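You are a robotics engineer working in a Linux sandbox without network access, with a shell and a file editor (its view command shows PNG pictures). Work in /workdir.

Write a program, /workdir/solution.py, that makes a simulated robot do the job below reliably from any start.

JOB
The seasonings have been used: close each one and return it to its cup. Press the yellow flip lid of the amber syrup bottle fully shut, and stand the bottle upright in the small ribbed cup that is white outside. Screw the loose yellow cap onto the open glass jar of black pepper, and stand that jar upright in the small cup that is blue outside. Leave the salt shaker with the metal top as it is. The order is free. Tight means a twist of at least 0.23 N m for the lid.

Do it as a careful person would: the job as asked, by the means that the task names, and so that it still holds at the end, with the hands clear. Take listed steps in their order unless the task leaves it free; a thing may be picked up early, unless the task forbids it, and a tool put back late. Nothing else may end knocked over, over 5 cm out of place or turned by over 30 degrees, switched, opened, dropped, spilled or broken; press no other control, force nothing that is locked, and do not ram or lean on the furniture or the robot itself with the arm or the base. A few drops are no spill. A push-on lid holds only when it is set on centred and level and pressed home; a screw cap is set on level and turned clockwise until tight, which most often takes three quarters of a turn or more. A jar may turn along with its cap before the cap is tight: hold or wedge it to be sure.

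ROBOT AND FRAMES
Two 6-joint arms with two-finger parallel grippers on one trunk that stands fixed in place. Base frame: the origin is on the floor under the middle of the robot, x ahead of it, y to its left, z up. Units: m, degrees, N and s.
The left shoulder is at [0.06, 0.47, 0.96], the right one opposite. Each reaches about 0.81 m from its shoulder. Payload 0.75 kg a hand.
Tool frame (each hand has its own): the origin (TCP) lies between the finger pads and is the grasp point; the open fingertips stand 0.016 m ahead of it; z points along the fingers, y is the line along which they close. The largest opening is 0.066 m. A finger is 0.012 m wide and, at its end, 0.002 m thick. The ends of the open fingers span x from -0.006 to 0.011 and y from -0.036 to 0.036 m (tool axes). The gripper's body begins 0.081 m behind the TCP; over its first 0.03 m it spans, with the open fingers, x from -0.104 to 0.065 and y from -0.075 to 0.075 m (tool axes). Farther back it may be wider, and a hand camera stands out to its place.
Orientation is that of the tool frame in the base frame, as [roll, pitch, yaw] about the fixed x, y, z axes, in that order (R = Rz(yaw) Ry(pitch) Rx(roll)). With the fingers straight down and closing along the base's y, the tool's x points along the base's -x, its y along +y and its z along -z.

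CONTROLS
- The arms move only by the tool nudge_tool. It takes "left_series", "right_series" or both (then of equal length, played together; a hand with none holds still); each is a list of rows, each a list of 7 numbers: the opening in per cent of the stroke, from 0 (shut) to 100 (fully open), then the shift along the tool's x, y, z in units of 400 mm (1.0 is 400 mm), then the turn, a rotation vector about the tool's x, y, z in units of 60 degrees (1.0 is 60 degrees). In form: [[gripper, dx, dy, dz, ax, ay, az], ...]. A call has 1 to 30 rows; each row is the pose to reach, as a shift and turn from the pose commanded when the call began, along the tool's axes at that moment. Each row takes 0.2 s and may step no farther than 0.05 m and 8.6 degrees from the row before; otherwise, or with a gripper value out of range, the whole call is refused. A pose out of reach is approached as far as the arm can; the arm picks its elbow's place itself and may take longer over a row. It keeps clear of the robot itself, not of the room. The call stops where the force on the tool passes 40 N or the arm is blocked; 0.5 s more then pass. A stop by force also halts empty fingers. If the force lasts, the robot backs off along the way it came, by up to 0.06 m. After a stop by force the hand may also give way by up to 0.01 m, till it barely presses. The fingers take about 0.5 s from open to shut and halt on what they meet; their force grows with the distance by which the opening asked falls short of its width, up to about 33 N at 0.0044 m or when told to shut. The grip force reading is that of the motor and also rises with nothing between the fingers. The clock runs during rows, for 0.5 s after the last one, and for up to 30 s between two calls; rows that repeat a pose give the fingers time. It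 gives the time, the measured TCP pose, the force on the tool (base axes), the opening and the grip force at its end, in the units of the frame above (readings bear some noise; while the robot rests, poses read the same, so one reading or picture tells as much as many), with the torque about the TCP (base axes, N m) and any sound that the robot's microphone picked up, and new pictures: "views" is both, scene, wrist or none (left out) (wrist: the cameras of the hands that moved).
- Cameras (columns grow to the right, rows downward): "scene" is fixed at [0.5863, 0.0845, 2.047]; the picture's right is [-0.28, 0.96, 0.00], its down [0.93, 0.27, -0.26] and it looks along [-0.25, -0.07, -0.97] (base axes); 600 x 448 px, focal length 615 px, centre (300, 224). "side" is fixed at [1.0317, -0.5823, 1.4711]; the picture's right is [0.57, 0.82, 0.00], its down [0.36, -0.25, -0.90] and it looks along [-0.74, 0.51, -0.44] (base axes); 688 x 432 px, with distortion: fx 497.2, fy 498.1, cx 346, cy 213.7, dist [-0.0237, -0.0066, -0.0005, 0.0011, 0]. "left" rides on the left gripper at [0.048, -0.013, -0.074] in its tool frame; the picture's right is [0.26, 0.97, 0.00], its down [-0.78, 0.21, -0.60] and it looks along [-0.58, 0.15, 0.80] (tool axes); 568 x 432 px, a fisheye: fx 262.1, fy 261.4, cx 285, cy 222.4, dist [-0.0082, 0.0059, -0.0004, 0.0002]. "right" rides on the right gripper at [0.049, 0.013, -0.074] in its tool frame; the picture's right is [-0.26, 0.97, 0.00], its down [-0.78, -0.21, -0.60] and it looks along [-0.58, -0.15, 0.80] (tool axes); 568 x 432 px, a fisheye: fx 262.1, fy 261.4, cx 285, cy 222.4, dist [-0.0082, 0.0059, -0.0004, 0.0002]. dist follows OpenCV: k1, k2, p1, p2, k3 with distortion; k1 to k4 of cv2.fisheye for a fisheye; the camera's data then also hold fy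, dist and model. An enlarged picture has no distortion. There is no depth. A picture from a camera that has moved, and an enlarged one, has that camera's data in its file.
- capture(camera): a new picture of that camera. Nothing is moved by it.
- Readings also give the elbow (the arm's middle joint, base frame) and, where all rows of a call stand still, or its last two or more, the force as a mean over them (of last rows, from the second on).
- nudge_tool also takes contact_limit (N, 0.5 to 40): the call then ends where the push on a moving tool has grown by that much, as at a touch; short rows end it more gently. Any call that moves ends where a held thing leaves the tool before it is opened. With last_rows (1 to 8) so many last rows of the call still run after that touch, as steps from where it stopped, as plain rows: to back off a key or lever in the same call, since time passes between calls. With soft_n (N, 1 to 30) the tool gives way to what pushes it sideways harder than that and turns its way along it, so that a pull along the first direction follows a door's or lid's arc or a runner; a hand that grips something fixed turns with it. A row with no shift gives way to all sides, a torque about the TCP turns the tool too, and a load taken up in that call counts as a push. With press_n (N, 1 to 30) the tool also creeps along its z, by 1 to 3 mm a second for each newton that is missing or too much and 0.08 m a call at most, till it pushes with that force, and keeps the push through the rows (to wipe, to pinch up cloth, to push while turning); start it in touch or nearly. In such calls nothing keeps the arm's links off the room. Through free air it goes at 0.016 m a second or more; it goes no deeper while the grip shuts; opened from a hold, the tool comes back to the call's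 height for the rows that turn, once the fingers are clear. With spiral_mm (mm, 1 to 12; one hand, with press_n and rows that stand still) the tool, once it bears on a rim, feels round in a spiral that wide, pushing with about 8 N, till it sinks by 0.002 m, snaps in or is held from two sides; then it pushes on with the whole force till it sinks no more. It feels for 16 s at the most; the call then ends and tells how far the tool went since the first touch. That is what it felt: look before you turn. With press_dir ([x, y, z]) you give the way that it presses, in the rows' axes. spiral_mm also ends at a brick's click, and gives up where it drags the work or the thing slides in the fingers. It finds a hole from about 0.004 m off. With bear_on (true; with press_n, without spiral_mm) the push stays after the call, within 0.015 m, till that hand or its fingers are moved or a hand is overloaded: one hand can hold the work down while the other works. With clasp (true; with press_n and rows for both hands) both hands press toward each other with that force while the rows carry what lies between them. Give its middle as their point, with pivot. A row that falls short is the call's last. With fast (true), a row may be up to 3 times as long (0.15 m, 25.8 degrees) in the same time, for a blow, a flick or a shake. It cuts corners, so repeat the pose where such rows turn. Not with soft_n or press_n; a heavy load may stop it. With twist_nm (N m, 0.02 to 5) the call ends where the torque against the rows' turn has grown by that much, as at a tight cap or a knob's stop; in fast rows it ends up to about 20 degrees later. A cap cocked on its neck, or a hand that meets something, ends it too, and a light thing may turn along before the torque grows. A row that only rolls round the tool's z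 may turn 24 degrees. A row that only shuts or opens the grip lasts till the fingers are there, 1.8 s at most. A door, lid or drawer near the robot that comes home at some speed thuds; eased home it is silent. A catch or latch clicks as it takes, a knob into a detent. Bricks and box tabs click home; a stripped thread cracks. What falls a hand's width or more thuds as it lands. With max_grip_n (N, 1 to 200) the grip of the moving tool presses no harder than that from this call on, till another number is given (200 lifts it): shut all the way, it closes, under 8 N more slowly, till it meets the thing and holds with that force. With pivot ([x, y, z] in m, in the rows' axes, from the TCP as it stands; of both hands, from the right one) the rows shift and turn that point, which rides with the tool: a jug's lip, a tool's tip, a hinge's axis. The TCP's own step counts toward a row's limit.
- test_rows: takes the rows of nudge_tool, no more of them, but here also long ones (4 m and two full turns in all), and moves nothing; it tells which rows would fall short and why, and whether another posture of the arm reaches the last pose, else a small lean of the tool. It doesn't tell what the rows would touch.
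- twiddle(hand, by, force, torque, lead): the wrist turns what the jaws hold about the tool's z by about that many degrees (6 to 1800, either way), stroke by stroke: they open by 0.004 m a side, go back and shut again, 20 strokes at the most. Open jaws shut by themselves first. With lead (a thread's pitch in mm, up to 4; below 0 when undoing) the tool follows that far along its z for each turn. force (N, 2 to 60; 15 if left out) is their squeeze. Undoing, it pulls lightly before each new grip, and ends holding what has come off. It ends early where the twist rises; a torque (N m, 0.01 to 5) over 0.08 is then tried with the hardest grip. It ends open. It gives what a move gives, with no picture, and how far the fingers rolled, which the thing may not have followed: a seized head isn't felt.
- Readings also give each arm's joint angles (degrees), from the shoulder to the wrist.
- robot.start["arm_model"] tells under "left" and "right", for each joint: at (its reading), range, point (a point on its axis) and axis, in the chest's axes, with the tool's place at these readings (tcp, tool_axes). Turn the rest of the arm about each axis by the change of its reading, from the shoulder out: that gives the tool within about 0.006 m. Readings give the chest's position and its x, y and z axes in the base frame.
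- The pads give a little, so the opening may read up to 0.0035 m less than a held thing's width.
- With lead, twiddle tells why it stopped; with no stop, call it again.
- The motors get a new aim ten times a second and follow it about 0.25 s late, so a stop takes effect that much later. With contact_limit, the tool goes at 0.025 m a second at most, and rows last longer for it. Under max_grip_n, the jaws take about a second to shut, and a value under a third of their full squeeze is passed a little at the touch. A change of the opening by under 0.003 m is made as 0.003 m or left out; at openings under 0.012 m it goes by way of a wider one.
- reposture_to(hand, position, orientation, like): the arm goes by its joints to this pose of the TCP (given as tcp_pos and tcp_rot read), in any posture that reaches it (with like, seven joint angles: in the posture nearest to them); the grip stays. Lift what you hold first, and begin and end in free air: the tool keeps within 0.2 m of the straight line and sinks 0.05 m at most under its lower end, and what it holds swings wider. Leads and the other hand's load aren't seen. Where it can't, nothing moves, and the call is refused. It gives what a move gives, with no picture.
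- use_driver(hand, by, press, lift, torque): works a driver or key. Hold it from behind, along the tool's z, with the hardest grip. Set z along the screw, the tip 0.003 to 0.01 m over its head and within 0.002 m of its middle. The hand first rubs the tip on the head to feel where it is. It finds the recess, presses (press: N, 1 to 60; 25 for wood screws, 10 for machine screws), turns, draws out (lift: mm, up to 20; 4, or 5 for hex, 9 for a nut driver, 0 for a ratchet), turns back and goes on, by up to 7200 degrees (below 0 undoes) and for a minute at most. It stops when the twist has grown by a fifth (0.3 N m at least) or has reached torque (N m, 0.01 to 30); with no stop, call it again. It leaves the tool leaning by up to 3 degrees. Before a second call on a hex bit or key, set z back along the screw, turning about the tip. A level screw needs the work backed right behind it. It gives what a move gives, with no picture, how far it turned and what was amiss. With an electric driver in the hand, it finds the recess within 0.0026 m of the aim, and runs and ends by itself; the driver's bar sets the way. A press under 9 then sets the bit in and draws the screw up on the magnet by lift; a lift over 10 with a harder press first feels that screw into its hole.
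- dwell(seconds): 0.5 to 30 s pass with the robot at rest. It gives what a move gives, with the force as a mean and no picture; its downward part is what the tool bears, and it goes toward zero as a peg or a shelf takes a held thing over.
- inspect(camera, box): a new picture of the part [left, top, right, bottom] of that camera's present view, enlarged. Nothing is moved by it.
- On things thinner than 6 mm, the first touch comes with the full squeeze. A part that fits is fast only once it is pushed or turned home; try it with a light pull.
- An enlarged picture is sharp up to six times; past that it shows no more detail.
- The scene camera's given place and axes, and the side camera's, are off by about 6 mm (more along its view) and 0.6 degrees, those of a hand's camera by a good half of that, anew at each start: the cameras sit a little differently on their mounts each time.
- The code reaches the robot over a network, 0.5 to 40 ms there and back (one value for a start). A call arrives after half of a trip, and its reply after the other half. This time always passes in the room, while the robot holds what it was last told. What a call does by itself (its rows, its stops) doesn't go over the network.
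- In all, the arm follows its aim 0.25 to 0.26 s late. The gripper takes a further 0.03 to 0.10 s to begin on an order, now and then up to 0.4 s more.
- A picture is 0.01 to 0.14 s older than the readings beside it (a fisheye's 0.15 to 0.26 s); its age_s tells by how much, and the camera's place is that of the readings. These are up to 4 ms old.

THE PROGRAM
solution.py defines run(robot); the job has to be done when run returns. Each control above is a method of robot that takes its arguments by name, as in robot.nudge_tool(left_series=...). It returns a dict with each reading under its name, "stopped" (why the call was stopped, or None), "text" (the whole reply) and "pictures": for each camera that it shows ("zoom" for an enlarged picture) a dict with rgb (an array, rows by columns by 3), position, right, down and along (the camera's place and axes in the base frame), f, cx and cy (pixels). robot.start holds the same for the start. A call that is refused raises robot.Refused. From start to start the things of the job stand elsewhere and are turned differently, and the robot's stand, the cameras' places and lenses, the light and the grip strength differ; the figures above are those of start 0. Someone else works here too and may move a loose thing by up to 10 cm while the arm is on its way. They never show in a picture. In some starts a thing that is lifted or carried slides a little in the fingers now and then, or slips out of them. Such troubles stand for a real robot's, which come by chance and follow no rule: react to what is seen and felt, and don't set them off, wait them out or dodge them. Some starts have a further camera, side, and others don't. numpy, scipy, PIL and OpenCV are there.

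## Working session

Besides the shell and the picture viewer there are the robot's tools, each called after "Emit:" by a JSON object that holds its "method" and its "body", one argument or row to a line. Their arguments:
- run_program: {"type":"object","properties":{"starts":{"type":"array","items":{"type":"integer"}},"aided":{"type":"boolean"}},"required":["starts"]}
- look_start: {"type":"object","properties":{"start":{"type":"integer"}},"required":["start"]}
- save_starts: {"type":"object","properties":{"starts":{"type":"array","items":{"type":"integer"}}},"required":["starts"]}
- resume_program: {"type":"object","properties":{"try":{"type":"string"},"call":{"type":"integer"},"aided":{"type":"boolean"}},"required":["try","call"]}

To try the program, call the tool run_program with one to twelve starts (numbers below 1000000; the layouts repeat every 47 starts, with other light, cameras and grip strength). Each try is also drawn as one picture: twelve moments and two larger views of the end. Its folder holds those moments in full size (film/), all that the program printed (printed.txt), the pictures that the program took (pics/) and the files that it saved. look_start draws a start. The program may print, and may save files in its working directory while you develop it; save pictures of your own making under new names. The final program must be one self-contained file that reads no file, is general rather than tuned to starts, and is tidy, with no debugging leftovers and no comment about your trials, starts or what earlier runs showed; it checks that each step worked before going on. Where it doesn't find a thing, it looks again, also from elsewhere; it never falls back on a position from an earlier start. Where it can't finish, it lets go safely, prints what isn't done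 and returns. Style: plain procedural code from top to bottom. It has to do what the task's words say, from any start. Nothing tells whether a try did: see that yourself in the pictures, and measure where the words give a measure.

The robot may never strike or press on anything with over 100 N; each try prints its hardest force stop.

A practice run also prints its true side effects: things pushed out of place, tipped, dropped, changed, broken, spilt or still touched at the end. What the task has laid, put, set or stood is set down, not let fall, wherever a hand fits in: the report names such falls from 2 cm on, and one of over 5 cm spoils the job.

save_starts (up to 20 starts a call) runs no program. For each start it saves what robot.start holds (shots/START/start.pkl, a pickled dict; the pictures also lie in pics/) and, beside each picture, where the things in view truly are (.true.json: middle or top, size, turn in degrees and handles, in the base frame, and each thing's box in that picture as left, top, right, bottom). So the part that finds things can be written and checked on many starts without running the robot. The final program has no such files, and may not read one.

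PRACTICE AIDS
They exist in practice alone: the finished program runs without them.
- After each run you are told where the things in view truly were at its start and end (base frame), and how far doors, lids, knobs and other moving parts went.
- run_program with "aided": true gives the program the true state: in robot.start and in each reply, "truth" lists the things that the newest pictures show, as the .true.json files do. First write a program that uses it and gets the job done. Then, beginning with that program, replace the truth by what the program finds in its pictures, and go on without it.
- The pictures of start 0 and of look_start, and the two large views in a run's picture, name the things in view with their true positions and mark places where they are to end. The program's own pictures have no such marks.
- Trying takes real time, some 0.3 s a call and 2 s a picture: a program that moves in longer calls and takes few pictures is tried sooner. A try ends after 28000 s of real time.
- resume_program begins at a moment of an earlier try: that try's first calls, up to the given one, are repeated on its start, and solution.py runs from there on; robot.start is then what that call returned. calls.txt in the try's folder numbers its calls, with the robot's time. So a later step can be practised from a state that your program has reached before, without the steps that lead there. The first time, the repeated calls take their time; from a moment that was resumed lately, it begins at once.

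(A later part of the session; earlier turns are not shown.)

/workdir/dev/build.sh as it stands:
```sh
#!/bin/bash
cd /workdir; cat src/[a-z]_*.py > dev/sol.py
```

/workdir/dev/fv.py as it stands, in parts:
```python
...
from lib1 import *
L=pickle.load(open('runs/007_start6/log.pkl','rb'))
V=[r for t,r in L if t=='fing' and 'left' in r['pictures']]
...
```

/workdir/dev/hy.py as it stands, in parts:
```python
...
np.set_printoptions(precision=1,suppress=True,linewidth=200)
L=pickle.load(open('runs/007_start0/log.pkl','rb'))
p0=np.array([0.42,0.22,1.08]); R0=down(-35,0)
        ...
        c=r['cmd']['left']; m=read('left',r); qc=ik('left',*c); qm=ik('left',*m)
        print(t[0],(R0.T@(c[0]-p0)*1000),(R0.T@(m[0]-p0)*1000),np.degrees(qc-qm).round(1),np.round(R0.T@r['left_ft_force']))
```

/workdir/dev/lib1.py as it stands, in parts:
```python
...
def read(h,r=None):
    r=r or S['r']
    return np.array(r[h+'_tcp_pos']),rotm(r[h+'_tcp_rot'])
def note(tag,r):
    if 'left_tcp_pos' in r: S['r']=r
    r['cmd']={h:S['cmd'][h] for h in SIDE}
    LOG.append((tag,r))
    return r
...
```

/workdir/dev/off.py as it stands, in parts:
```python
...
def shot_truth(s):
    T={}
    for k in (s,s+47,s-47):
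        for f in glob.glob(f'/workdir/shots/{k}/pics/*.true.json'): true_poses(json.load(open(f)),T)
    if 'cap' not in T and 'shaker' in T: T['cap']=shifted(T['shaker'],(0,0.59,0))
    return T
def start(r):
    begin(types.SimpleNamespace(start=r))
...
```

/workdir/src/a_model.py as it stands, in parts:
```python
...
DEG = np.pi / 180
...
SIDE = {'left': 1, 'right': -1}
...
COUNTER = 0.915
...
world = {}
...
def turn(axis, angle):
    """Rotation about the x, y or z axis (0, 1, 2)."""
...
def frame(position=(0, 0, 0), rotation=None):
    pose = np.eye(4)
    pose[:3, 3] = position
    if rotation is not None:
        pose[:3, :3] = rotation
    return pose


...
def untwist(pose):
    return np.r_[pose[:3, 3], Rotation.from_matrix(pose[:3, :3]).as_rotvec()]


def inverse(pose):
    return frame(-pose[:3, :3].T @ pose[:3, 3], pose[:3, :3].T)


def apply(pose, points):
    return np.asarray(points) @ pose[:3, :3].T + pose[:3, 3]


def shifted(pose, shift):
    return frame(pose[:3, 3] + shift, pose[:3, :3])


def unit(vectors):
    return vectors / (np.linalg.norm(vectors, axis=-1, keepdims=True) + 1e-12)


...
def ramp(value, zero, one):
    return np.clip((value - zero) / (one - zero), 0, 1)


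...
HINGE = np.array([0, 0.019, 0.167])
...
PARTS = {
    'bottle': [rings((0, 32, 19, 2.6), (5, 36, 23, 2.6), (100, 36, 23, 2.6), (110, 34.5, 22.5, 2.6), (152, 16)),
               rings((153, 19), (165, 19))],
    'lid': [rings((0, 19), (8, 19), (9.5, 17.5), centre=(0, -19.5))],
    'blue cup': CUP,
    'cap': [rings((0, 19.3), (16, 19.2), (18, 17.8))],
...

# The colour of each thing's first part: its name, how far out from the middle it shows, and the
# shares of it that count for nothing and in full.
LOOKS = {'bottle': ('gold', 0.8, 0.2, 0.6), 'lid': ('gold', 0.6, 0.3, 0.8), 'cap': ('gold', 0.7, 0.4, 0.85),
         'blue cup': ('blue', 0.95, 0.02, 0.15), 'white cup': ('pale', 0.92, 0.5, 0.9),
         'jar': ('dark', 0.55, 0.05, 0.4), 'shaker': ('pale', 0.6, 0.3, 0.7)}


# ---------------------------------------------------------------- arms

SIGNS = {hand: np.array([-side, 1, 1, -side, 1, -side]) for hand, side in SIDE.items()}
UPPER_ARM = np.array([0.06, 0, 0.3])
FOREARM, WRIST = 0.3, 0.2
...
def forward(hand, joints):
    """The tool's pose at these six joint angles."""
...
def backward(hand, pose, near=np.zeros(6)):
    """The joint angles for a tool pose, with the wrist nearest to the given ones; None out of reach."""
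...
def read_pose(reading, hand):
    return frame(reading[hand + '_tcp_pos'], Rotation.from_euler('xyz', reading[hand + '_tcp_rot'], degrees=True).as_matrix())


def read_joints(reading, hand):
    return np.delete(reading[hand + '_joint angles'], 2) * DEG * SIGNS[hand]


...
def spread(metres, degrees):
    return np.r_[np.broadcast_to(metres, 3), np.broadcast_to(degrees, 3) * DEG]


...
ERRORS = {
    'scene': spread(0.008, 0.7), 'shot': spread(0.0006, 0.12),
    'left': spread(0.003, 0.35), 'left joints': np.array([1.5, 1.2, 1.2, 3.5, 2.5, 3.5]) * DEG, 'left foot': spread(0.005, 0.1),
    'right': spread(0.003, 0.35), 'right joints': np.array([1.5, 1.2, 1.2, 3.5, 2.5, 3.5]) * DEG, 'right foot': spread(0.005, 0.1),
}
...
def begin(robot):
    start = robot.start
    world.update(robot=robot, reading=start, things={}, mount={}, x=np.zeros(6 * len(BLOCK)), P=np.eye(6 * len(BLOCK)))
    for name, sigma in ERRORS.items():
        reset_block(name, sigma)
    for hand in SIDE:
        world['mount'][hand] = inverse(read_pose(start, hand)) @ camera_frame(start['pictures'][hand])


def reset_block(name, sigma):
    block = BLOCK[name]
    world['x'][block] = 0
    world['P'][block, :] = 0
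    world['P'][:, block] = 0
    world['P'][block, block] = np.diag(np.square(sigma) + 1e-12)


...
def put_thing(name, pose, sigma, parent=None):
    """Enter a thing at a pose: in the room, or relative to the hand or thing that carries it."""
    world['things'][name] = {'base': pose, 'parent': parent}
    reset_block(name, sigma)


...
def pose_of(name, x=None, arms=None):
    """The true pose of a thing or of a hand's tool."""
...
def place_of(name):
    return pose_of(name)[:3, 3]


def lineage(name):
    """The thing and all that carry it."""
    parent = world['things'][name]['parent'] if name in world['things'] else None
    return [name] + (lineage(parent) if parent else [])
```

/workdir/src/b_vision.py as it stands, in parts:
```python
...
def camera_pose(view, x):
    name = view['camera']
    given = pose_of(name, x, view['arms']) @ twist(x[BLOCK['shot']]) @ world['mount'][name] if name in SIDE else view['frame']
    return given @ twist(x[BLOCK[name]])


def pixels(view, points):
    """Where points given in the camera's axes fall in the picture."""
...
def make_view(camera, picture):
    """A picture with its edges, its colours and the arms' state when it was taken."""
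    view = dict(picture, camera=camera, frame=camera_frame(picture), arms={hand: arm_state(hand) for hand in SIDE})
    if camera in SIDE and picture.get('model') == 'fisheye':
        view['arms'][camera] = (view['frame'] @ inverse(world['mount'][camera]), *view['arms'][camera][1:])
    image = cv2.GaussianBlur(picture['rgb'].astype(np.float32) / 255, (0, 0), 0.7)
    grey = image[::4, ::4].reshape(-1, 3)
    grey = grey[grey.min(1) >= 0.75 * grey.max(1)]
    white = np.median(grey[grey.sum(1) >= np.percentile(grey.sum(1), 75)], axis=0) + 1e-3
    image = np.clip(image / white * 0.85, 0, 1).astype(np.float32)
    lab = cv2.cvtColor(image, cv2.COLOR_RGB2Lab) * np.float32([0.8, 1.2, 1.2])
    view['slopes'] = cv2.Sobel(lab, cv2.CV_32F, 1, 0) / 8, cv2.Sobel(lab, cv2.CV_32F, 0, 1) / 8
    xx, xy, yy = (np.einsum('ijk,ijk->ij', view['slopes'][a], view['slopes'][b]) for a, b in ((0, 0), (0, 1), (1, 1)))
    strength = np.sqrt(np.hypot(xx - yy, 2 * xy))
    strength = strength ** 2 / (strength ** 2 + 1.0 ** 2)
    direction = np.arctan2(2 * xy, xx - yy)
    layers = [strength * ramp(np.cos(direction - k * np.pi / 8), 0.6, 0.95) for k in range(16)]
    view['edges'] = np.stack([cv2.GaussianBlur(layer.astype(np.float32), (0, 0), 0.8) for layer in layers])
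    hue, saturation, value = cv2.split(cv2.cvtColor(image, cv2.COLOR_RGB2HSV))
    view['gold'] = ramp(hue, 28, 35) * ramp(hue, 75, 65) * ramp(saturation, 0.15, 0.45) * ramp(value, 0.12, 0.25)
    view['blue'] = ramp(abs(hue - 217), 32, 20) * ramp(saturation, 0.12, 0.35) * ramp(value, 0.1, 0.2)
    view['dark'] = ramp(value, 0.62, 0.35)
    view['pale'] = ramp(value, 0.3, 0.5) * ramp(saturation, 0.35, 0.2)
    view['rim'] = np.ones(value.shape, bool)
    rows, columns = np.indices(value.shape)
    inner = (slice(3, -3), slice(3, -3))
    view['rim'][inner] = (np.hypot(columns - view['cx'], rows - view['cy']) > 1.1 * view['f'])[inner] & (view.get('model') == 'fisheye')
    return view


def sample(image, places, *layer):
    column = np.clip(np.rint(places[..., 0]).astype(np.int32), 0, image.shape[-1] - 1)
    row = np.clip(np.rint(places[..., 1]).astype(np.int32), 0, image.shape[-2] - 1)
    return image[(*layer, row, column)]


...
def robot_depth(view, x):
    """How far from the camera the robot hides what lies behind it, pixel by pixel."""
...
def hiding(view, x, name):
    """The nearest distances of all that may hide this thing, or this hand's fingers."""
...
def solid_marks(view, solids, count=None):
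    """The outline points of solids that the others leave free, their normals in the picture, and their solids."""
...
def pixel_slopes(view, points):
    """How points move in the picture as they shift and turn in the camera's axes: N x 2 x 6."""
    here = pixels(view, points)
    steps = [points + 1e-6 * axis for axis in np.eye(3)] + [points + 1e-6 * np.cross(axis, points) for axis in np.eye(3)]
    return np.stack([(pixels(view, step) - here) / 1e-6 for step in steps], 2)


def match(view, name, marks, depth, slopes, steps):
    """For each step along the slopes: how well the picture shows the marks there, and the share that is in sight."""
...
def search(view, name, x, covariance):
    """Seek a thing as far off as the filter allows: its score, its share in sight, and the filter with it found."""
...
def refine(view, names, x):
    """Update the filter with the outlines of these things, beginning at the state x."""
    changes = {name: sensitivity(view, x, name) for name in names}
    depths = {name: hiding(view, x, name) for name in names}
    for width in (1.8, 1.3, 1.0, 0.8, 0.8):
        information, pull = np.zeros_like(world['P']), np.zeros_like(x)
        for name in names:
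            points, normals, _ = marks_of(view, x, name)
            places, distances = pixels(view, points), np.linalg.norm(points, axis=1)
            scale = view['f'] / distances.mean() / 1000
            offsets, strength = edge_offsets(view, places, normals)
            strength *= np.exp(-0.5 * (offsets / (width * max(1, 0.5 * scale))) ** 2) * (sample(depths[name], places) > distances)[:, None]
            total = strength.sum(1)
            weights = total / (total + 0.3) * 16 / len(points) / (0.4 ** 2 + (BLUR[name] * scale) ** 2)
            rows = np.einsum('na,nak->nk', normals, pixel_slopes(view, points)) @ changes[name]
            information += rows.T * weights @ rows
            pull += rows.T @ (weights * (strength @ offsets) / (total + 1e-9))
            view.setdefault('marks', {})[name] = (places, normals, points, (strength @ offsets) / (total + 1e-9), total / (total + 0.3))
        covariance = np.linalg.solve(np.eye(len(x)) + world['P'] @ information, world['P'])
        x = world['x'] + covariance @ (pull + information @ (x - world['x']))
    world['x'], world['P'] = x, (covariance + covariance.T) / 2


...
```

View /workdir/dev/a.png

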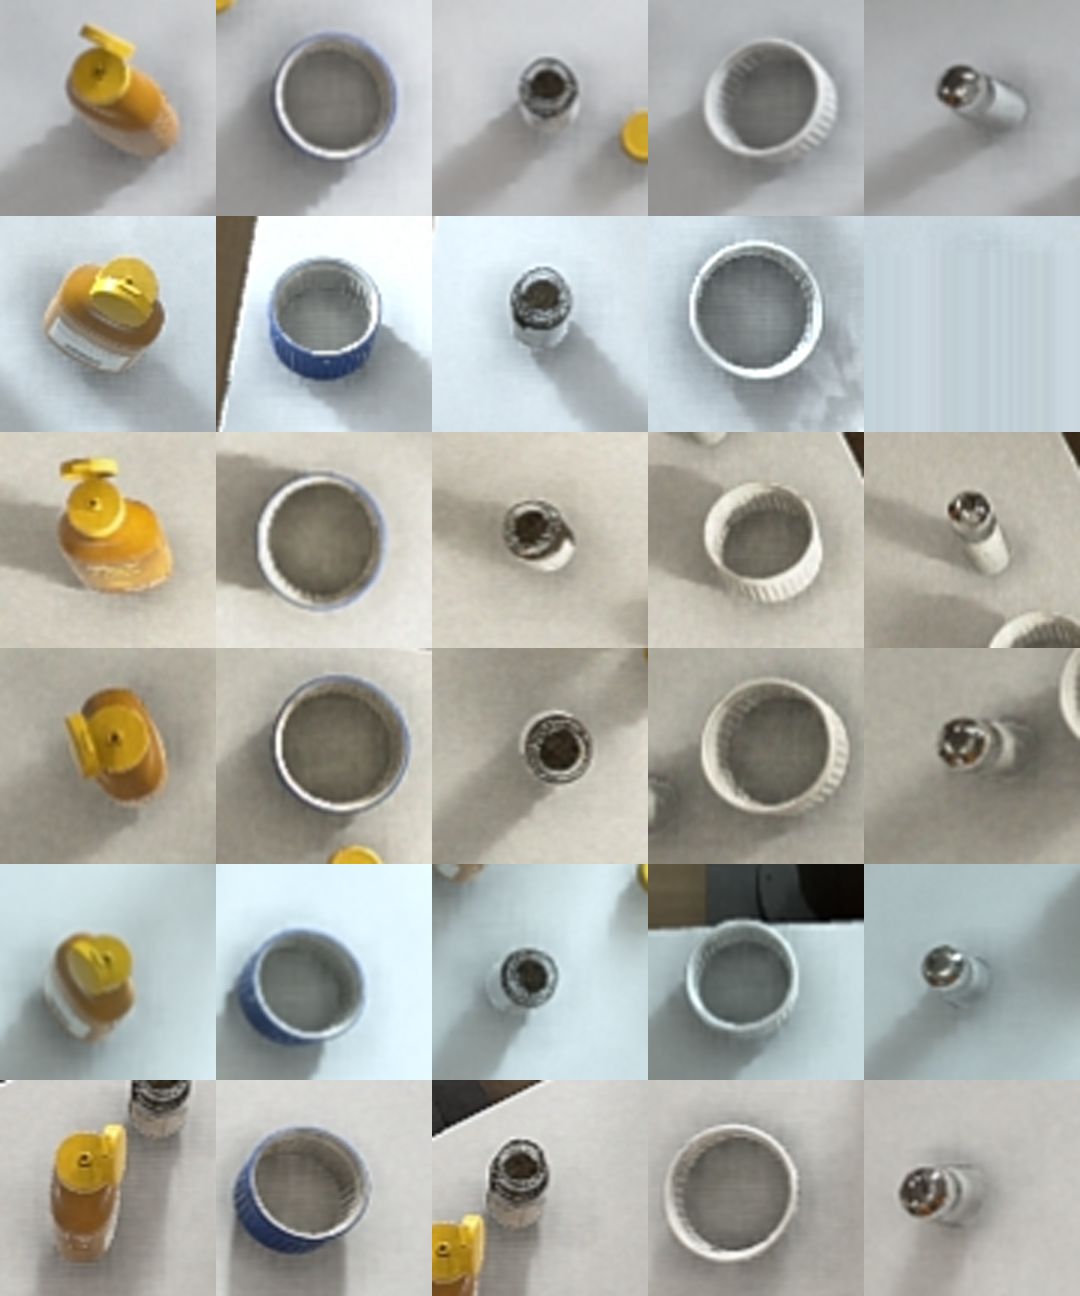

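```bash
cd /workdir; python - <<'EOF'
s=open('src/a_model.py').read()
a=s.index("# The colour of each thing's first part"); b=s.index('# ---------------------------------------------------------------- arms')
s=s[:a]+'''# The colour of each thing's first part: its name, how far out from the middle it shows, and the
# shares of it that count for nothing and in full.
LOOKS = {'bottle': ('amber', 0.8, 0.2, 0.6), 'lid': ('yellow', 0.6, 0.3, 0.8), 'cap': ('yellow', 0.7, 0.4, 0.85),
         'blue cup': ('blue', 0.95, 0.05, 0.25), 'white cup': ('white', 0.92, 0.5, 0.85),
         'jar': ('dark', 0.55, 0.05, 0.4), 'shaker': ('white', 0.6, 0.3, 0.7)}
# The score from which a thing counts as seen, and how far its outline may be off its model (mm).
CONVINCING = {'bottle': 0.4, 'lid': 0.35, 'cap': 0.5, 'blue cup': 0.45, 'white cup': 0.4, 'jar': 0.28, 'shaker': 0.28}
ROUGHNESS = {'bottle': 0.8, 'lid': 0.5, 'cap': 0.25, 'blue cup': 0.4, 'white cup': 0.4, 'jar': 0.5, 'shaker': 1.0}


'''+s[b:]
s=s.replace("things={}, mount={},","things={}, mount={}, seen={},")
open('src/a_model.py','w').write(s)
s=open('src/b_vision.py').read()
a=s.index("    view['gold'] ="); b=s.index("    view['rim'] = np.ones")
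s=s[:a]+'''    strong = ramp(saturation, 0.2, 0.45) * ramp(value, 0.15, 0.3) * ramp(hue, 75, 65)
    view['amber'], view['yellow'] = strong * ramp(hue, 18, 26), strong * ramp(hue, 35, 41)
    view['blue'] = cv2.dilate(ramp(abs(hue - 222), 35, 22) * ramp(saturation, 0.1, 0.28) * ramp(value, 0.1, 0.2), np.ones((3, 3)))
    view['dark'] = ramp(value, 0.62, 0.35)
    view['white'] = ramp(value, 0.3, 0.5) * ramp(saturation, 0.35, 0.2) * (1 - view['blue'])
'''+s[b:]
s=s[:s.index("\n\nBLUR = ")].replace("BLUR[name]","ROUGHNESS.get(name, 0.1)")
s+='''

def scan(view, name, solids, depth, spot, span):
    """The best score and pose of solids that stand on the counter near a spot."""
    to_camera = inverse(camera_pose(view, world['x']))
    middle = apply(to_camera @ spot, solids[0].mean(0))
    if unit(middle)[2] < 0.45 or not 0.09 < np.linalg.norm(middle) < 0.003 * view['f'] or sample(view['rim'], pixels(view, middle)):
        return 0, spot
    marks = solid_marks(view, [apply(to_camera @ spot, points) for points in solids], 36)
    slopes = pixel_slopes(view, marks[0])[:, :, :3] @ to_camera[:3, :2]
    counts = np.minimum(np.ceil(span * np.linalg.norm(slopes.mean(0), axis=0) / 1.3), 12).astype(int)
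    steps = np.stack(np.meshgrid(*[np.linspace(-span, span, 2 * n + 1) for n in counts]), -1).reshape(-1, 2)
    scores, shares = match(view, name, marks, depth, slopes, steps)
    scores *= ramp(shares, 0.4, 0.75)
    return scores.max(), shifted(spot, (*steps[scores.argmax()], 0))


def stand(name, pose):
    """Enter a thing as standing on the counter at about this pose."""
    put_thing(name, pose, spread((0.008, 0.008, 0.0002), (0.1, 0.1, 8 if name == 'bottle' else 0)))


def detect(view, name, around=None):
    """Seek a thing all over the counter, or around a place, and enter it if it is there."""
    depth = hiding(view, world['x'], name)
    others = [place_of(other)[:2] for other in world['things'] if other != name and name not in lineage(other)]
    spots = [frame((x, y, COUNTER)) for x in np.arange(0.26, 0.75, 0.04) for y in np.arange(-0.68, 0.7, 0.04)
             if around is None or np.hypot(x - around[0], y - around[1]) < 0.15]
    shapes = [PARTS[name]]
    if name == 'bottle':
        shapes = [[points @ turn(2, yaw) for points in PARTS[name]] for yaw in np.arange(3) * 60 * DEG]
    hits = [scan(view, name, solids, depth, spot, 0.02) for spot in spots for solids in shapes]
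    hits = [hit for hit in hits if all(np.linalg.norm(hit[1][:2, 3] - other) > 0.033 for other in others)]
    score, pose = max(hits, key=lambda hit: hit[0], default=(0, None))
    if score < 0.6 * CONVINCING[name]:
        return False
    if name == 'bottle':
        lid = apply(world['things']['lid']['base'] if 'lid' in world['things'] else lid_pose(80 * DEG), PARTS['lid'][0])
        hits = [scan(view, name, PARTS[name] + [lid], depth, pose @ frame(rotation=turn(2, yaw)), 0.008) for yaw in np.arange(36) * 10 * DEG]
        pose = max(hits, key=lambda hit: hit[0])[1]
    before = dict(world['things']), world['x'].copy(), world['P'].copy()
    stand(name, pose)
    score, share, x, _ = search(view, name, world['x'], world['P'])
    view.setdefault('notes', []).append(f'+{name} {score:.2f}/{share:.1f}')
    if score < 1.15 * CONVINCING[name] or share < 0.5:
        world['things'], world['x'], world['P'] = before
        return False
    if name == 'bottle' and 'lid' not in world['things']:
        put_thing('lid', lid_pose(80 * DEG), spread(0.0002, (4, 0.1, 0.1)), 'bottle')
    refine(view, [name] + ['lid'] * (name == 'bottle'), x)
    return True


def lid_pose(opening):
    return frame(HINGE, turn(0, -opening))


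def track(view, names):
    """Seek the things one after the other; give the scores of those found, those missed, and the state."""
    x, covariance, found, missed = world['x'], world['P'], {}, []
    notes = []
    for name in names:
        score, share, *filtered = search(view, name, x, covariance)
        if share > 0.25:
            notes.append(f'{name} {score:.2f}/{share:.1f}')
        if score > CONVINCING.get(name, 0.3):
            found[name] = score * share
            x, covariance = filtered
        elif share > 0.6:
            missed.append(name)
    return found, missed, x, notes


def observe(camera, picture):
    """Update the filter with a picture; things that are unknown or not in their place are sought anew."""
    view = make_view(camera, picture)
    reset_block('shot', ERRORS['shot'])
    view['robot'] = robot_depth(view, world['x'])
    names, tries = [name for name in PARTS if name in world['things']], []
    for first in range(max(len(names), 1)):
        tries.append(track(view, [camera] * (camera in SIDE) + names[first:] + names[:first]))
        if not tries[-1][1]:
            break
    found, missed, x, view['notes'] = max(tries, key=lambda result: sum(result[0].values()))
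    refine(view, list(found), x)
    view['robot'] = robot_depth(view, world['x'])
    for name in PARTS:
        known = name in world['things']
        if name != 'lid' and (not known or name in missed and not world['things'][name]['parent']):
            if detect(view, name, place_of(name) if known else None):
                found[name] = 1
    view['found'] = found
    return view
'''
open('src/b_vision.py','w').write(s)
EOF
bash dev/build.sh; cd dev; cat > t3.py <<'EOF'
from off import *
for s in range(60):
    r=pickle.load(open(f'/workdir/shots/{s}/start.pkl','rb')); start(r); T=shot_truth(s)
    t0=time.time()
    v=observe('scene',r['pictures']['scene']); out=''
    for n in PARTS:
        if n=='lid': continue
        if n not in world['things']: out+=' -%s'%n; continue
        if n in T:
            e=np.linalg.norm(place_of(n)-T[n][:3,3])*1000
            if e>35: out+=' WRONG %s %.0f'%(n,e)
            if n=='bottle':
                a=untwist(inverse(T[n])@pose_of(n))[5]/DEG
                if abs(a)>8: out+=' yaw %.0f'%a
    if out: print(s,out,v['notes'] if 'WRONG' in out or 'yaw' in out else '','%.1f'%(time.time()-t0),flush=True)
EOF
python t3.py
```

```text
0  WRONG white cup 35 WRONG shaker 41 ['+bottle 0.77/1.0', '+blue cup 0.92/1.0', '+cap 0.97/1.0', '+jar 0.66/1.0', '+white cup 0.76/1.0', '+shaker 0.51/1.0'] 3.9
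1  -blue cup WRONG jar 38 WRONG white cup 552 ['+bottle 0.75/1.0', '+cap 0.97/1.0', '+jar 0.46/1.0', '+white cup 0.91/1.0', '+shaker 0.53/1.0'] 4.1
3  -bottle -blue cup -cap -jar -white cup WRONG shaker 491 ['+shaker 0.44/1.0'] 0.4
4  -jar -shaker  3.6
6  -bottle -blue cup -cap WRONG jar 290 -white cup WRONG shaker 590 ['+bottle 0.38/0.8', '+cap 0.37/1.0', '+jar 0.35/1.0', '+white cup 0.42/1.0', '+shaker 0.53/1.0'] 3.8
7  WRONG shaker 733 ['+bottle 0.53/1.0', '+blue cup 0.87/1.0', '+cap 0.94/1.0', '+jar 0.53/1.0', '+white cup 0.81/1.0', '+shaker 0.43/0.8'] 3.5
11  WRONG shaker 43 ['+bottle 0.75/1.0', '+blue cup 0.88/1.0', '+cap 0.93/1.0', '+jar 0.48/1.0', '+white cup 0.78/1.0', '+shaker 0.43/0.5'] 4.0
12  WRONG jar 169 -shaker ['+bottle 0.67/1.0', '+blue cup 0.58/1.0', '+cap 0.96/1.0', '+jar 0.46/0.9', '+white cup 0.73/1.0', '+shaker 0.28/1.0'] 4.4
14  -blue cup -cap -white cup -shaker  0.7
15  -shaker  4.2
16  WRONG jar 441 -shaker ['+bottle 0.74/1.0', '+blue cup 0.91/1.0', '+cap 0.95/1.0', '+jar 0.49/1.0', '+white cup 0.66/1.0', '+shaker 0.26/1.0'] 4.3
18  WRONG shaker 710 ['+bottle 0.67/1.0', '+blue cup 0.87/1.0', '+cap 0.95/1.0', '+jar 0.44/1.0', '+white cup 0.77/1.0', '+shaker 0.39/0.8'] 3.8
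19  WRONG jar 136 WRONG white cup 38 WRONG shaker 37 ['+bottle 0.77/1.0', '+blue cup 0.90/1.0', '+cap 0.96/1.0', '+jar 0.57/0.9', '+white cup 0.70/1.0', '+shaker 0.40/1.0'] 4.0
22  WRONG jar 375 -shaker ['+bottle 0.69/1.0', '+blue cup 0.89/1.0', '+cap 0.95/1.0', '+jar 0.38/1.0', '+white cup 0.66/1.0', '+shaker 0.45/0.4'] 3.2
23  WRONG shaker 677 ['+bottle 0.68/1.0', '+blue cup 0.87/1.0', '+cap 0.96/1.0', '+jar 0.48/1.0', '+white cup 0.78/1.0', '+shaker 0.71/0.6'] 4.4
27  WRONG jar 390 WRONG shaker 439 ['+bottle 0.82/1.0', '+blue cup 0.85/1.0', '+cap 0.96/1.0', '+jar 0.46/1.0', '+white cup 0.74/1.0', '+shaker 0.49/1.0'] 4.3
31  WRONG jar 499 WRONG white cup 44 WRONG shaker 704 ['+bottle 0.75/1.0', '+blue cup 0.91/1.0', '+cap 0.96/1.0', '+jar 0.39/1.0', '+white cup 0.75/1.0', '+shaker 0.47/0.8'] 3.9
32  -blue cup WRONG white cup 603 ['+bottle 0.80/1.0', '+blue cup 0.48/1.0', '+cap 0.96/1.0', '+jar 0.47/1.0', '+white cup 0.90/1.0', '+shaker 0.47/1.0'] 3.7
33  -shaker  3.9
36  WRONG jar 560 WRONG shaker 598 ['+bottle 0.62/1.0', '+blue cup 0.79/1.0', '+cap 0.93/1.0', '+jar 0.54/1.0', '+white cup 0.76/1.0', '+shaker 0.37/1.0'] 4.1
37  -blue cup WRONG white cup 639 WRONG shaker 51 ['+bottle 0.74/1.0', '+blue cup 0.40/1.0', '+cap 0.96/1.0', '+jar 0.50/1.0', '+white cup 0.89/1.0', '+shaker 0.54/1.0'] 4.3
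41  WRONG white cup 35 ['+bottle 0.83/1.0', '+blue cup 0.67/1.0', '+cap 0.96/1.0', '+jar 0.49/1.0', '+white cup 0.69/1.0', '+shaker 0.42/1.0'] 3.8
48  WRONG shaker 410 ['+bottle 0.70/1.0', '+blue cup 0.88/1.0', '+cap 0.94/1.0', '+jar 0.48/1.0', '+white cup 0.73/1.0', '+shaker 0.58/0.7'] 4.1
50  -bottle -blue cup -cap -white cup WRONG shaker 503 ['+jar 0.57/1.0', '+shaker 0.41/0.8'] 0.7
56  WRONG shaker 573 ['+bottle 0.74/1.0', '+blue cup 0.87/1.0', '+cap 0.95/1.0', '+jar 0.48/1.0', '+white cup 0.80/1.0', '+shaker 0.45/0.6'] 3.2
57  WRONG white cup 42 WRONG shaker 54 ['+bottle 0.56/1.0', '+blue cup 0.90/1.0', '+cap 0.95/1.0', '+jar 0.55/0.7', '+white cup 0.73/1.0', '+shaker 0.39/1.0'] 4.2
59  -blue cup WRONG white cup 495 -shaker ['+bottle 0.69/1.0', '+cap 0.97/1.0', '+jar 0.52/1.0', '+white cup 0.89/1.0', '+shaker 0.29/0.8'] 4.1
```

```bash
cd /workdir/dev; cat > t4.py <<'EOF'
from off import *
def jac(h,q):
    T=forward(h,q); J=[]
    for i in range(6):
        d=q.copy(); d[i]+=1e-6; U=forward(h,d)
        J.append(np.r_[U[:3,3]-T[:3,3],Rotation.from_matrix(U[:3,:3]@T[:3,:3].T).as_rotvec()]/1e-6)
    return np.array(J).T
import matplotlib; matplotlib.use('Agg'); import matplotlib.pyplot as plt
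fig,ax=plt.subplots(2,3,figsize=(13,7))
for run in ('007_start0','007_start24','007_start47','007_start6','006_start5','006_start37'):
    L=pickle.load(open(f'../runs/{run}/log.pkl','rb')); A=[];B=[]
    for t,r in L:
        if 'left_tcp_pos' not in r or 'cmd' not in r: continue
        for h in SIDE:
            q=read_joints(r,h); c=backward(h,frame(*r['cmd'][h]),q); m=backward(h,read_pose(r,h),q)
            if c is None or m is None or abs(c-m).max()>0.1: continue
            tau=jac(h,q).T@np.r_[r[h+'_ft_force'],r[h+'_moment']]
            A.append((c-m)/DEG); B.append(tau)
    A=np.array(A);B=np.array(B)
    for j in range(6): ax.flat[j].plot(A[:,j],B[:,j],'.',ms=3,label=run)
    del L
ax.flat[0].legend(); plt.tight_layout(); plt.savefig('a.png',dpi=85)
EOF
python t4.py
```

```text
Traceback (most recent call last):
  File "/workdir/dev/t4.py", line 8, in <module>
    import matplotlib; matplotlib.use('Agg'); import matplotlib.pyplot as plt
    ^^^^^^^^^^^^^^^^^
ModuleNotFoundError: No module named 'matplotlib'
```

View /workdir/dev/a.png

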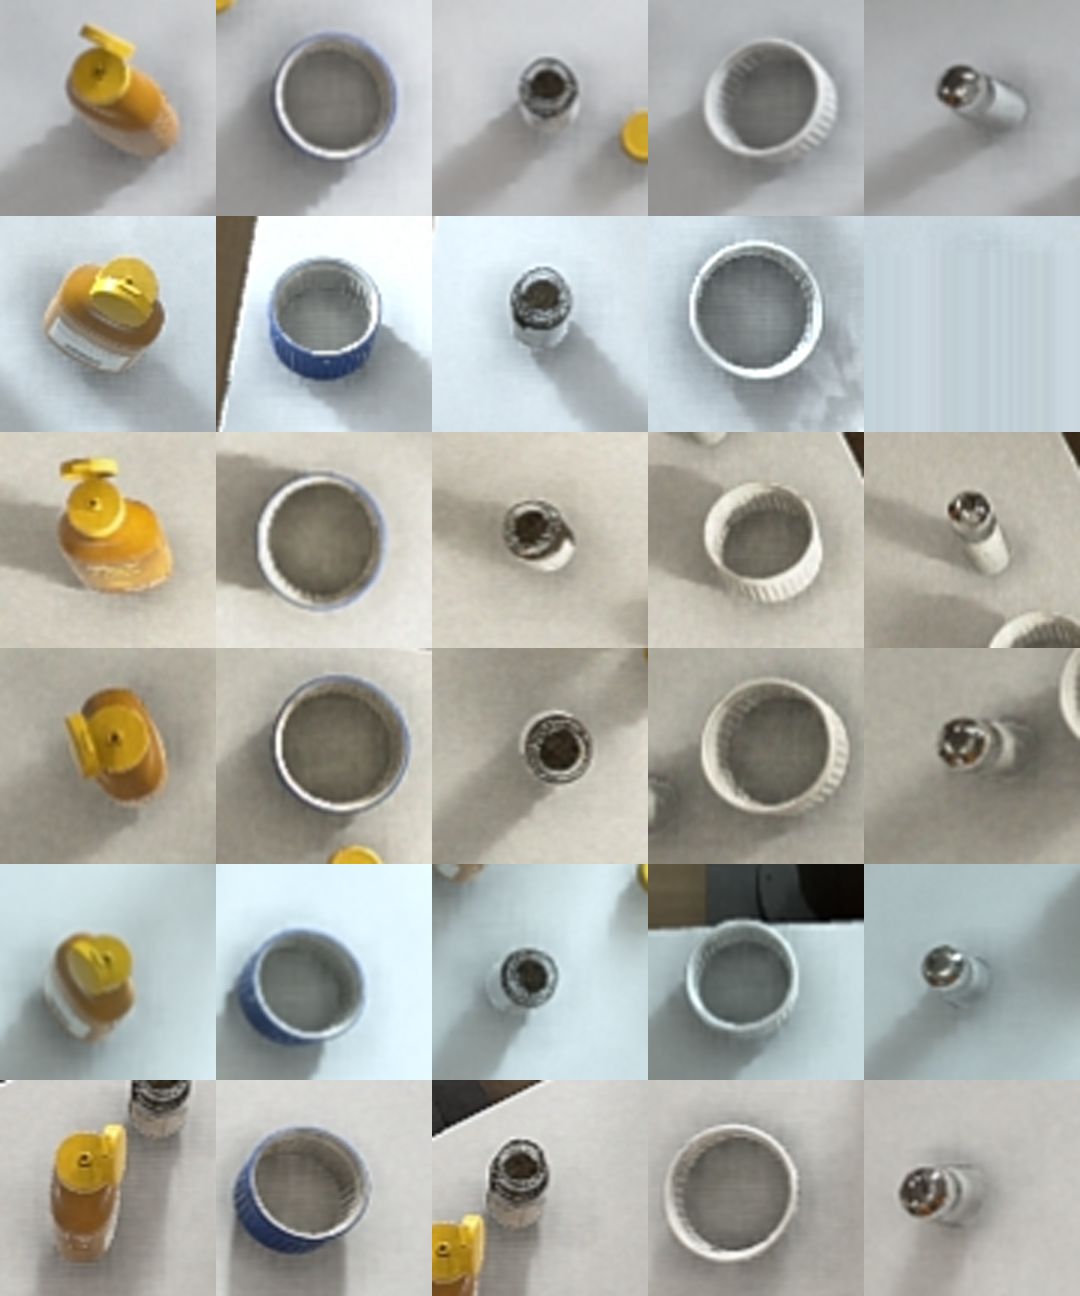

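```bash
cd /workdir/dev; python - <<'EOF'
s=open('t4.py').read()
s=s.replace("import matplotlib; matplotlib.use('Agg'); import matplotlib.pyplot as plt\nfig,ax=plt.subplots(2,3,figsize=(13,7))\n","")
s=s.replace("    for j in range(6): ax.flat[j].plot(A[:,j],B[:,j],'.',ms=3,label=run)\n","""    F=[np.polyfit(B[:,j],A[:,j],1) for j in range(6)]
    print(run,len(A),'deg/Nm',np.array([f[0] for f in F]),'icpt',np.array([f[1] for f in F]),'res',np.array([np.std(A[:,j]-np.polyval(F[j],B[:,j])) for j in range(6)]),'sd',A.std(0))
""")
s=s[:s.index("ax.flat[0]")]
open('t4.py','w').write(s)
EOF
python t4.py
```

```text
007_start0 178 deg/Nm [-0.22  0.15 -0.09  0.12  0.05 -1.38] icpt [ 0.12 -0.63  0.28 -0.11 -0.21 -0.  ] res [0.1  0.71 0.28 0.22 0.17 0.11] sd [0.12 0.73 0.39 0.22 0.2  0.12]
007_start24 178 deg/Nm [-0.1   0.14 -0.09  0.13  0.04 -1.43] icpt [ 0.01 -0.51  0.13 -0.07 -0.26  0.09] res [0.11 0.73 0.18 0.12 0.18 0.11] sd [0.12 0.75 0.33 0.12 0.2  0.12]
007_start47 178 deg/Nm [-0.16  0.14 -0.08 -0.18  0.05 -0.81] icpt [ 0.03 -0.61  0.22 -0.07 -0.26  0.06] res [0.11 0.77 0.2  0.22 0.18 0.12] sd [0.11 0.78 0.32 0.22 0.21 0.12]
007_start6 178 deg/Nm [-0.1   0.1  -0.11  0.24  0.06 -0.44] icpt [ 0.02 -0.08 -0.41 -0.17  0.02  0.1 ] res [0.15 0.96 0.43 0.22 0.14 0.22] sd [0.15 0.96 0.54 0.22 0.18 0.22]Traceback (most recent call last):
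  File "/workdir/dev/t4.py", line 18, in <module>
    F=[np.polyfit(B[:,j],A[:,j],1) for j in range(6)]
                  ~^^^^^
IndexError: too many indices for array: array is 1-dimensional, but 2 were indexed
```

```bash
cd /workdir/dev; cat > t5.py <<'EOF'
from off import *
exec(open('t4.py').read().split('for run')[0])
L=pickle.load(open(f'../runs/007_start0/log.pkl','rb')); h='left'; k=0
for t,r in L:
    if t in('step','rest'):
        k+=1
        if k%2 and k<50: continue
        if k>=50 and k%4: continue
        q=read_joints(r,h); c=backward(h,frame(*r['cmd'][h]),q); m=backward(h,read_pose(r,h),q)
        tau=jac(h,q).T@np.r_[r[h+'_ft_force'],r[h+'_moment']]
        print(t,'lag',(c-m)/DEG,'tau',tau,'F',r[h+'_ft_force'],r[h+'_moment'])
print(r.get('text')); print(L[-2][1]['text'])
EOF
python t5.py
```

```text
step lag [-0.04 -0.34  0.64 -0.3  -0.4   0.12] tau [ 0.35 -2.48 -2.79  0.08 -0.74  0.01] F [4.8, -2.3, 7.7] [0.1, 0.3, -0.01]
step lag [-0.03 -0.61  0.69 -0.3  -0.48  0.04] tau [ 0.06 -1.94 -2.94 -0.03 -1.15 -0.02] F [6.1, -4.1, 6.9] [0.13, 0.29, 0.02]
step lag [-0.03 -0.66  0.76 -0.3  -0.5   0.04] tau [ 0.3  -2.36 -3.33  0.12 -1.22 -0.01] F [6.8, -3.9, 7.9] [0.17, 0.29, 0.01]
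step lag [-0.01 -0.53 -0.3  -0.3   0.03  0.06] tau [-0.3   2.42  4.8  -0.18  2.41 -0.01] F [-11.8, 7.3, -9.5] [-0.21, -0.26, 0.01]
step lag [ 0.02 -0.4  -0.16 -0.3  -0.14  0.08] tau [ 0.41  2.1   5.    0.13  2.83 -0.  ] F [-12.4, 9.7, -9.4] [-0.2, -0.22, 0.0]
step lag [-0.01 -0.14 -0.2  -0.31 -0.16  0.04] tau [ 0.14  2.12  5.34  0.03  3.14 -0.01] F [-14.1, 10.1, -10.2] [-0.19, -0.25, 0.01]
step lag [ 0.02  0.02 -0.43 -0.31  0.    0.06] tau [ 0.17  1.99  5.76  0.01  3.62 -0.01] F [-16.0, 11.5, -10.8] [-0.21, -0.22, 0.01]
step lag [-0.02  0.13 -0.55 -0.31  0.12  0.01] tau [0.49 1.6  5.61 0.21 3.76 0.01] F [-16.2, 12.6, -10.5] [-0.19, -0.27, -0.01]
step lag [ 0.01  0.07 -0.46 -0.31  0.09  0.04] tau [ 0.23  2.08  5.9   0.03  3.83 -0.  ] F [-16.7, 12.2, -11.8] [-0.21, -0.2, 0.0]
step lag [ 0.05 -0.26  0.4  -0.31 -0.33  0.09] tau [ 0.25 -1.72 -2.62  0.1  -1.1   0.01] F [6.1, -3.5, 6.7] [0.15, 0.26, -0.01]
step lag [ 0.04 -0.57  0.66 -0.31 -0.48  0.08] tau [-0.06 -2.   -3.08 -0.05 -1.32  0.01] F [6.6, -4.7, 7.5] [0.13, 0.26, -0.01]
step lag [ 0.06 -0.83  0.96 -0.31 -0.63  0.11] tau [ 0.2  -1.77 -3.02  0.12 -1.37 -0.02] F [7.2, -4.5, 7.0] [0.2, 0.24, 0.02]
step lag [ 0.08 -2.25  0.68 -0.31 -0.44  0.13] tau [-0.14 -1.   -5.7  -0.05 -4.04 -0.01] F [18.0, -12.9, 8.4] [0.19, 0.27, 0.01]
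step lag [ 0.06 -2.27  0.87 -0.31 -0.6   0.11] tau [-0.28 -0.67 -5.53 -0.12 -4.   -0.02] F [17.6, -13.0, 7.7] [0.18, 0.26, 0.02]
step lag [ 0.04 -2.13  0.68 -0.31 -0.55 -0.  ] tau [ 0.41 -1.33 -5.92  0.19 -3.86  0.01] F [17.9, -11.2, 9.1] [0.14, 0.25, -0.01]
step lag [ 0.06 -0.69 -0.52 -0.31  0.01  0.02] tau [0.29 1.94 3.82 0.13 1.8  0.02] F [-8.4, 6.7, -8.1] [-0.17, -0.26, -0.02]
step lag [ 0.13  0.22 -0.65 -0.41  0.13  0.07] tau [0.15 1.65 5.67 0.05 3.55 0.02] F [-15.9, 11.5, -10.0] [-0.21, -0.29, -0.02]
step lag [ 0.12  0.14 -0.56 -0.41  0.02  0.05] tau [ 0.39  1.71  5.61  0.14  3.59 -0.  ] F [-15.6, 11.9, -9.9] [-0.19, -0.25, 0.0]
step lag [ 0.14  0.07 -0.63 -0.41  0.16  0.07] tau [0.16 2.02 5.99 0.06 3.84 0.05] F [-16.9, 12.3, -10.8] [-0.19, -0.26, -0.05]
step lag [ 0.15  0.04 -0.38 -0.41  0.03  0.08] tau [0.02 2.31 5.98 0.03 3.82 0.01] F [-16.9, 11.8, -11.2] [-0.13, -0.26, -0.01]
step lag [ 0.14  0.07 -0.4  -0.41 -0.07  0.05] tau [ 0.28  2.72  6.33  0.12  4.01 -0.  ] F [-17.4, 12.8, -12.2] [-0.15, -0.25, 0.0]
step lag [ 0.14 -1.48  0.73 -0.41 -0.45  0.06] tau [ 0.05 -1.72 -4.29  0.01 -2.66 -0.01] F [12.4, -8.5, 8.2] [0.16, 0.27, 0.01]
step lag [ 0.13 -2.32  0.61 -0.41 -0.38  0.06] tau [-0.07 -0.87 -5.93 -0.05 -4.54 -0.02] F [20.0, -14.1, 8.3] [0.14, 0.26, 0.02]
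step lag [ 0.15 -2.37  0.71 -0.41 -0.44  0.08] tau [ 0.28 -1.01 -5.92  0.12 -4.31 -0.01] F [19.7, -12.9, 8.6] [0.17, 0.29, 0.01]
step lag [ 0.49 -1.93  0.26 -0.35 -0.22  0.43] tau [-0.41  0.03 -3.14 -0.2  -2.75  0.  ] F [11.0, -8.4, 3.2] [-0.03, 0.0, 0.0]
step lag [-0.04 -1.93  0.35 -0.37 -0.31 -0.1 ] tau [ 0.44  1.63 -0.03  0.24 -1.16  0.04] F [4.3, -1.5, -3.2] [-0.11, -0.23, -0.04]
step lag [-0.07 -1.91  0.41 -0.32 -0.29 -0.22] tau [ 0.43  0.12 -3.28  0.15 -2.86  0.05] F [12.8, -7.5, 3.5] [-0.01, 0.1, -0.05]
step lag [-0.01 -1.84  0.37 -0.37 -0.34 -0.17] tau [ 0.34 -0.06 -2.57  0.14 -2.2   0.  ] F [9.4, -5.9, 2.8] [-0.02, 0.01, 0.0]
step lag [ 0.34 -1.69  0.23 -0.36 -0.25  0.18] tau [-0.28  0.67 -1.67 -0.14 -1.82 -0.05] F [7.0, -6.1, 0.8] [0.01, 0.03, 0.05]
step lag [ 0.4  -1.73  0.35 -0.4  -0.32  0.34] tau [-0.02  1.28  0.18 -0.03 -0.68 -0.06] F [2.1, -1.7, -2.5] [-0.07, -0.1, 0.06]
taken
time: 81.7
left_tcp_pos: [0.4217, 0.2176, 1.0696]
left_tcp_rot: [179.6, -1.6, 145.0]
left_ft_force: [5.6, -3.9, 0.8]
left_mean force: [5.46, -4.44, 0.2]
left_moment: [-0.04, -0.05, 0.02]
left_gripper_width: 0.066
left_finger_force: 0.0
left_joint angles: [35.1, 18.1, 0.0, 63.7, -0.4, 99.8, 0.0]
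left_elbow: [0.183, 0.384, 1.2269]
right_tcp_pos: [0.4519, -0.4714, 1.0886]
right_tcp_rot: [180.0, -0.2, 179.7]
right_ft_force: [-1.0, -0.2, 0.8]
right_mean force: [-0.76, 0.07, -0.04]
right_moment: [-0.02, 0.04, 0.0]
right_gripper_width: 0.066
right_finger_force: 0.0
right_joint angles: [-0.2, 6.9, 0.0, 75.9, 0.0, 97.5, 0.0]
right_elbow: [0.1551, -0.4701, 1.2509]
left joints allow a turn about the tool's z of: [170.0, -170.0]
chest position: [0.0, -0.0, 0.96]
chest axes: [[1.0, 0.0, 0.0], [0.0, 1.0, 0.0], [0.0, 0.0, 1.0]]
```

```bash
cd /workdir/dev; cat > t5.py <<'EOF'
from off import *
exec(open('t4.py').read().split('for run')[0])
for run in ('007_start0','007_start6'):
  L=pickle.load(open(f'../runs/{run}/log.pkl','rb')); h='left'; A=[];B=[]
  for t,r in L:
    if t in('step','rest'):
        q=read_joints(r,h); c=backward(h,frame(*r['cmd'][h]),q); m=backward(h,read_pose(r,h),q)
        A.append((c-m)/DEG); B.append(np.r_[r[h+'_ft_force'],r[h+'_moment']])
  A=np.array(A);B=np.array(B); J=jac(h,q)
  X=np.c_[A,np.ones(len(A))]; W=np.linalg.lstsq(X,B,rcond=None)[0]; print('F from lag res',(B-X@W).std(0),'sd',B.std(0)); print(W)
  X=np.c_[B,np.ones(len(A))]; W=np.linalg.lstsq(X,A,rcond=None)[0]; print('lag from F res',(A-X@W).std(0),'sd',A.std(0))
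  print(np.linalg.pinv(J[:3].T).T); print(np.linalg.inv(J.T).T)
EOF
python t5.py
```

```text
F from lag res [3.45 2.44 2.69 0.07 0.1  0.02] sd [12.49  8.9   7.55  0.15  0.22  0.03]
[[  7.28  -7.67   6.82  -0.02  -0.17   0.02]
 [ -7.44   5.35  -0.54   0.01   0.02   0.  ]
 [ 15.52 -10.79  16.58   0.27   0.42  -0.  ]
 [  7.21  -7.74   5.15  -0.13  -0.08  -0.01]
 [  4.55  -3.47   6.08  -0.04  -0.01  -0.02]
 [ -7.84   3.26  -5.31   0.11   0.21   0.11]
 [ -5.6    3.77  -1.26  -0.12  -0.08  -0.01]]
lag from F res [0.09 0.15 0.18 0.04 0.1  0.08] sd [0.15 0.88 0.48 0.04 0.22 0.13]
[[ 1.08  1.55 -0.  ]
 [ 1.11 -0.77 -1.56]
 [-1.72  1.2  -1.07]
 [ 0.49  0.69  0.  ]
 [-2.14  1.49 -0.01]
 [ 0.    0.    0.  ]]
[[ 1.29  1.83  0.   -0.37  0.26  0.01]
 [ 3.34 -2.35  0.59  0.47  0.67  0.01]
 [-5.03  3.54 -4.25 -0.69 -0.99 -0.01]
 [ 0.04  0.05  0.    0.82 -0.57 -0.03]
 [ 1.68 -1.2   3.67  0.8   1.14  0.01]
 [ 1.3   1.83  0.03 -0.24  0.18 -0.99]]
F from lag res [2.78 1.99 2.24 0.06 0.09 0.02] sd [12.5   8.61  7.56  0.18  0.26  0.03]
[[-25.15  14.62 -19.98  -0.41  -0.84  -0.02]
 [ -9.21   6.45  -1.97  -0.04  -0.04  -0.01]
 [ 15.71 -10.24  17.     0.38   0.51  -0.04]
 [-46.31  32.68 -42.56  -0.58  -0.59  -0.06]
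 [  5.85  -3.75   7.82   0.12   0.1   -0.04]
 [ 28.09 -20.16  24.77   0.68   1.26   0.17]
 [-31.83  23.04 -25.79  -0.49  -0.56  -0.08]]
lag from F res [0.09 0.14 0.17 0.02 0.12 0.08] sd [0.14 0.85 0.46 0.03 0.25 0.12]
[[ 1.08  1.55 -0.  ]
 [ 1.12 -0.78 -1.56]
 [-1.72  1.2  -1.07]
 [ 0.49  0.69  0.01]
 [-2.14  1.49 -0.01]
 [ 0.    0.    0.  ]]
[[ 1.29  1.83  0.   -0.37  0.26  0.01]
 [ 3.33 -2.34  0.58  0.47  0.66  0.01]
 [-5.    3.52 -4.24 -0.68 -0.99 -0.01]
 [ 0.03  0.04  0.01  0.82 -0.57 -0.02]
 [ 1.66 -1.19  3.66  0.8   1.14  0.01]
 [ 1.31  1.83  0.03 -0.24  0.19 -0.99]]
```

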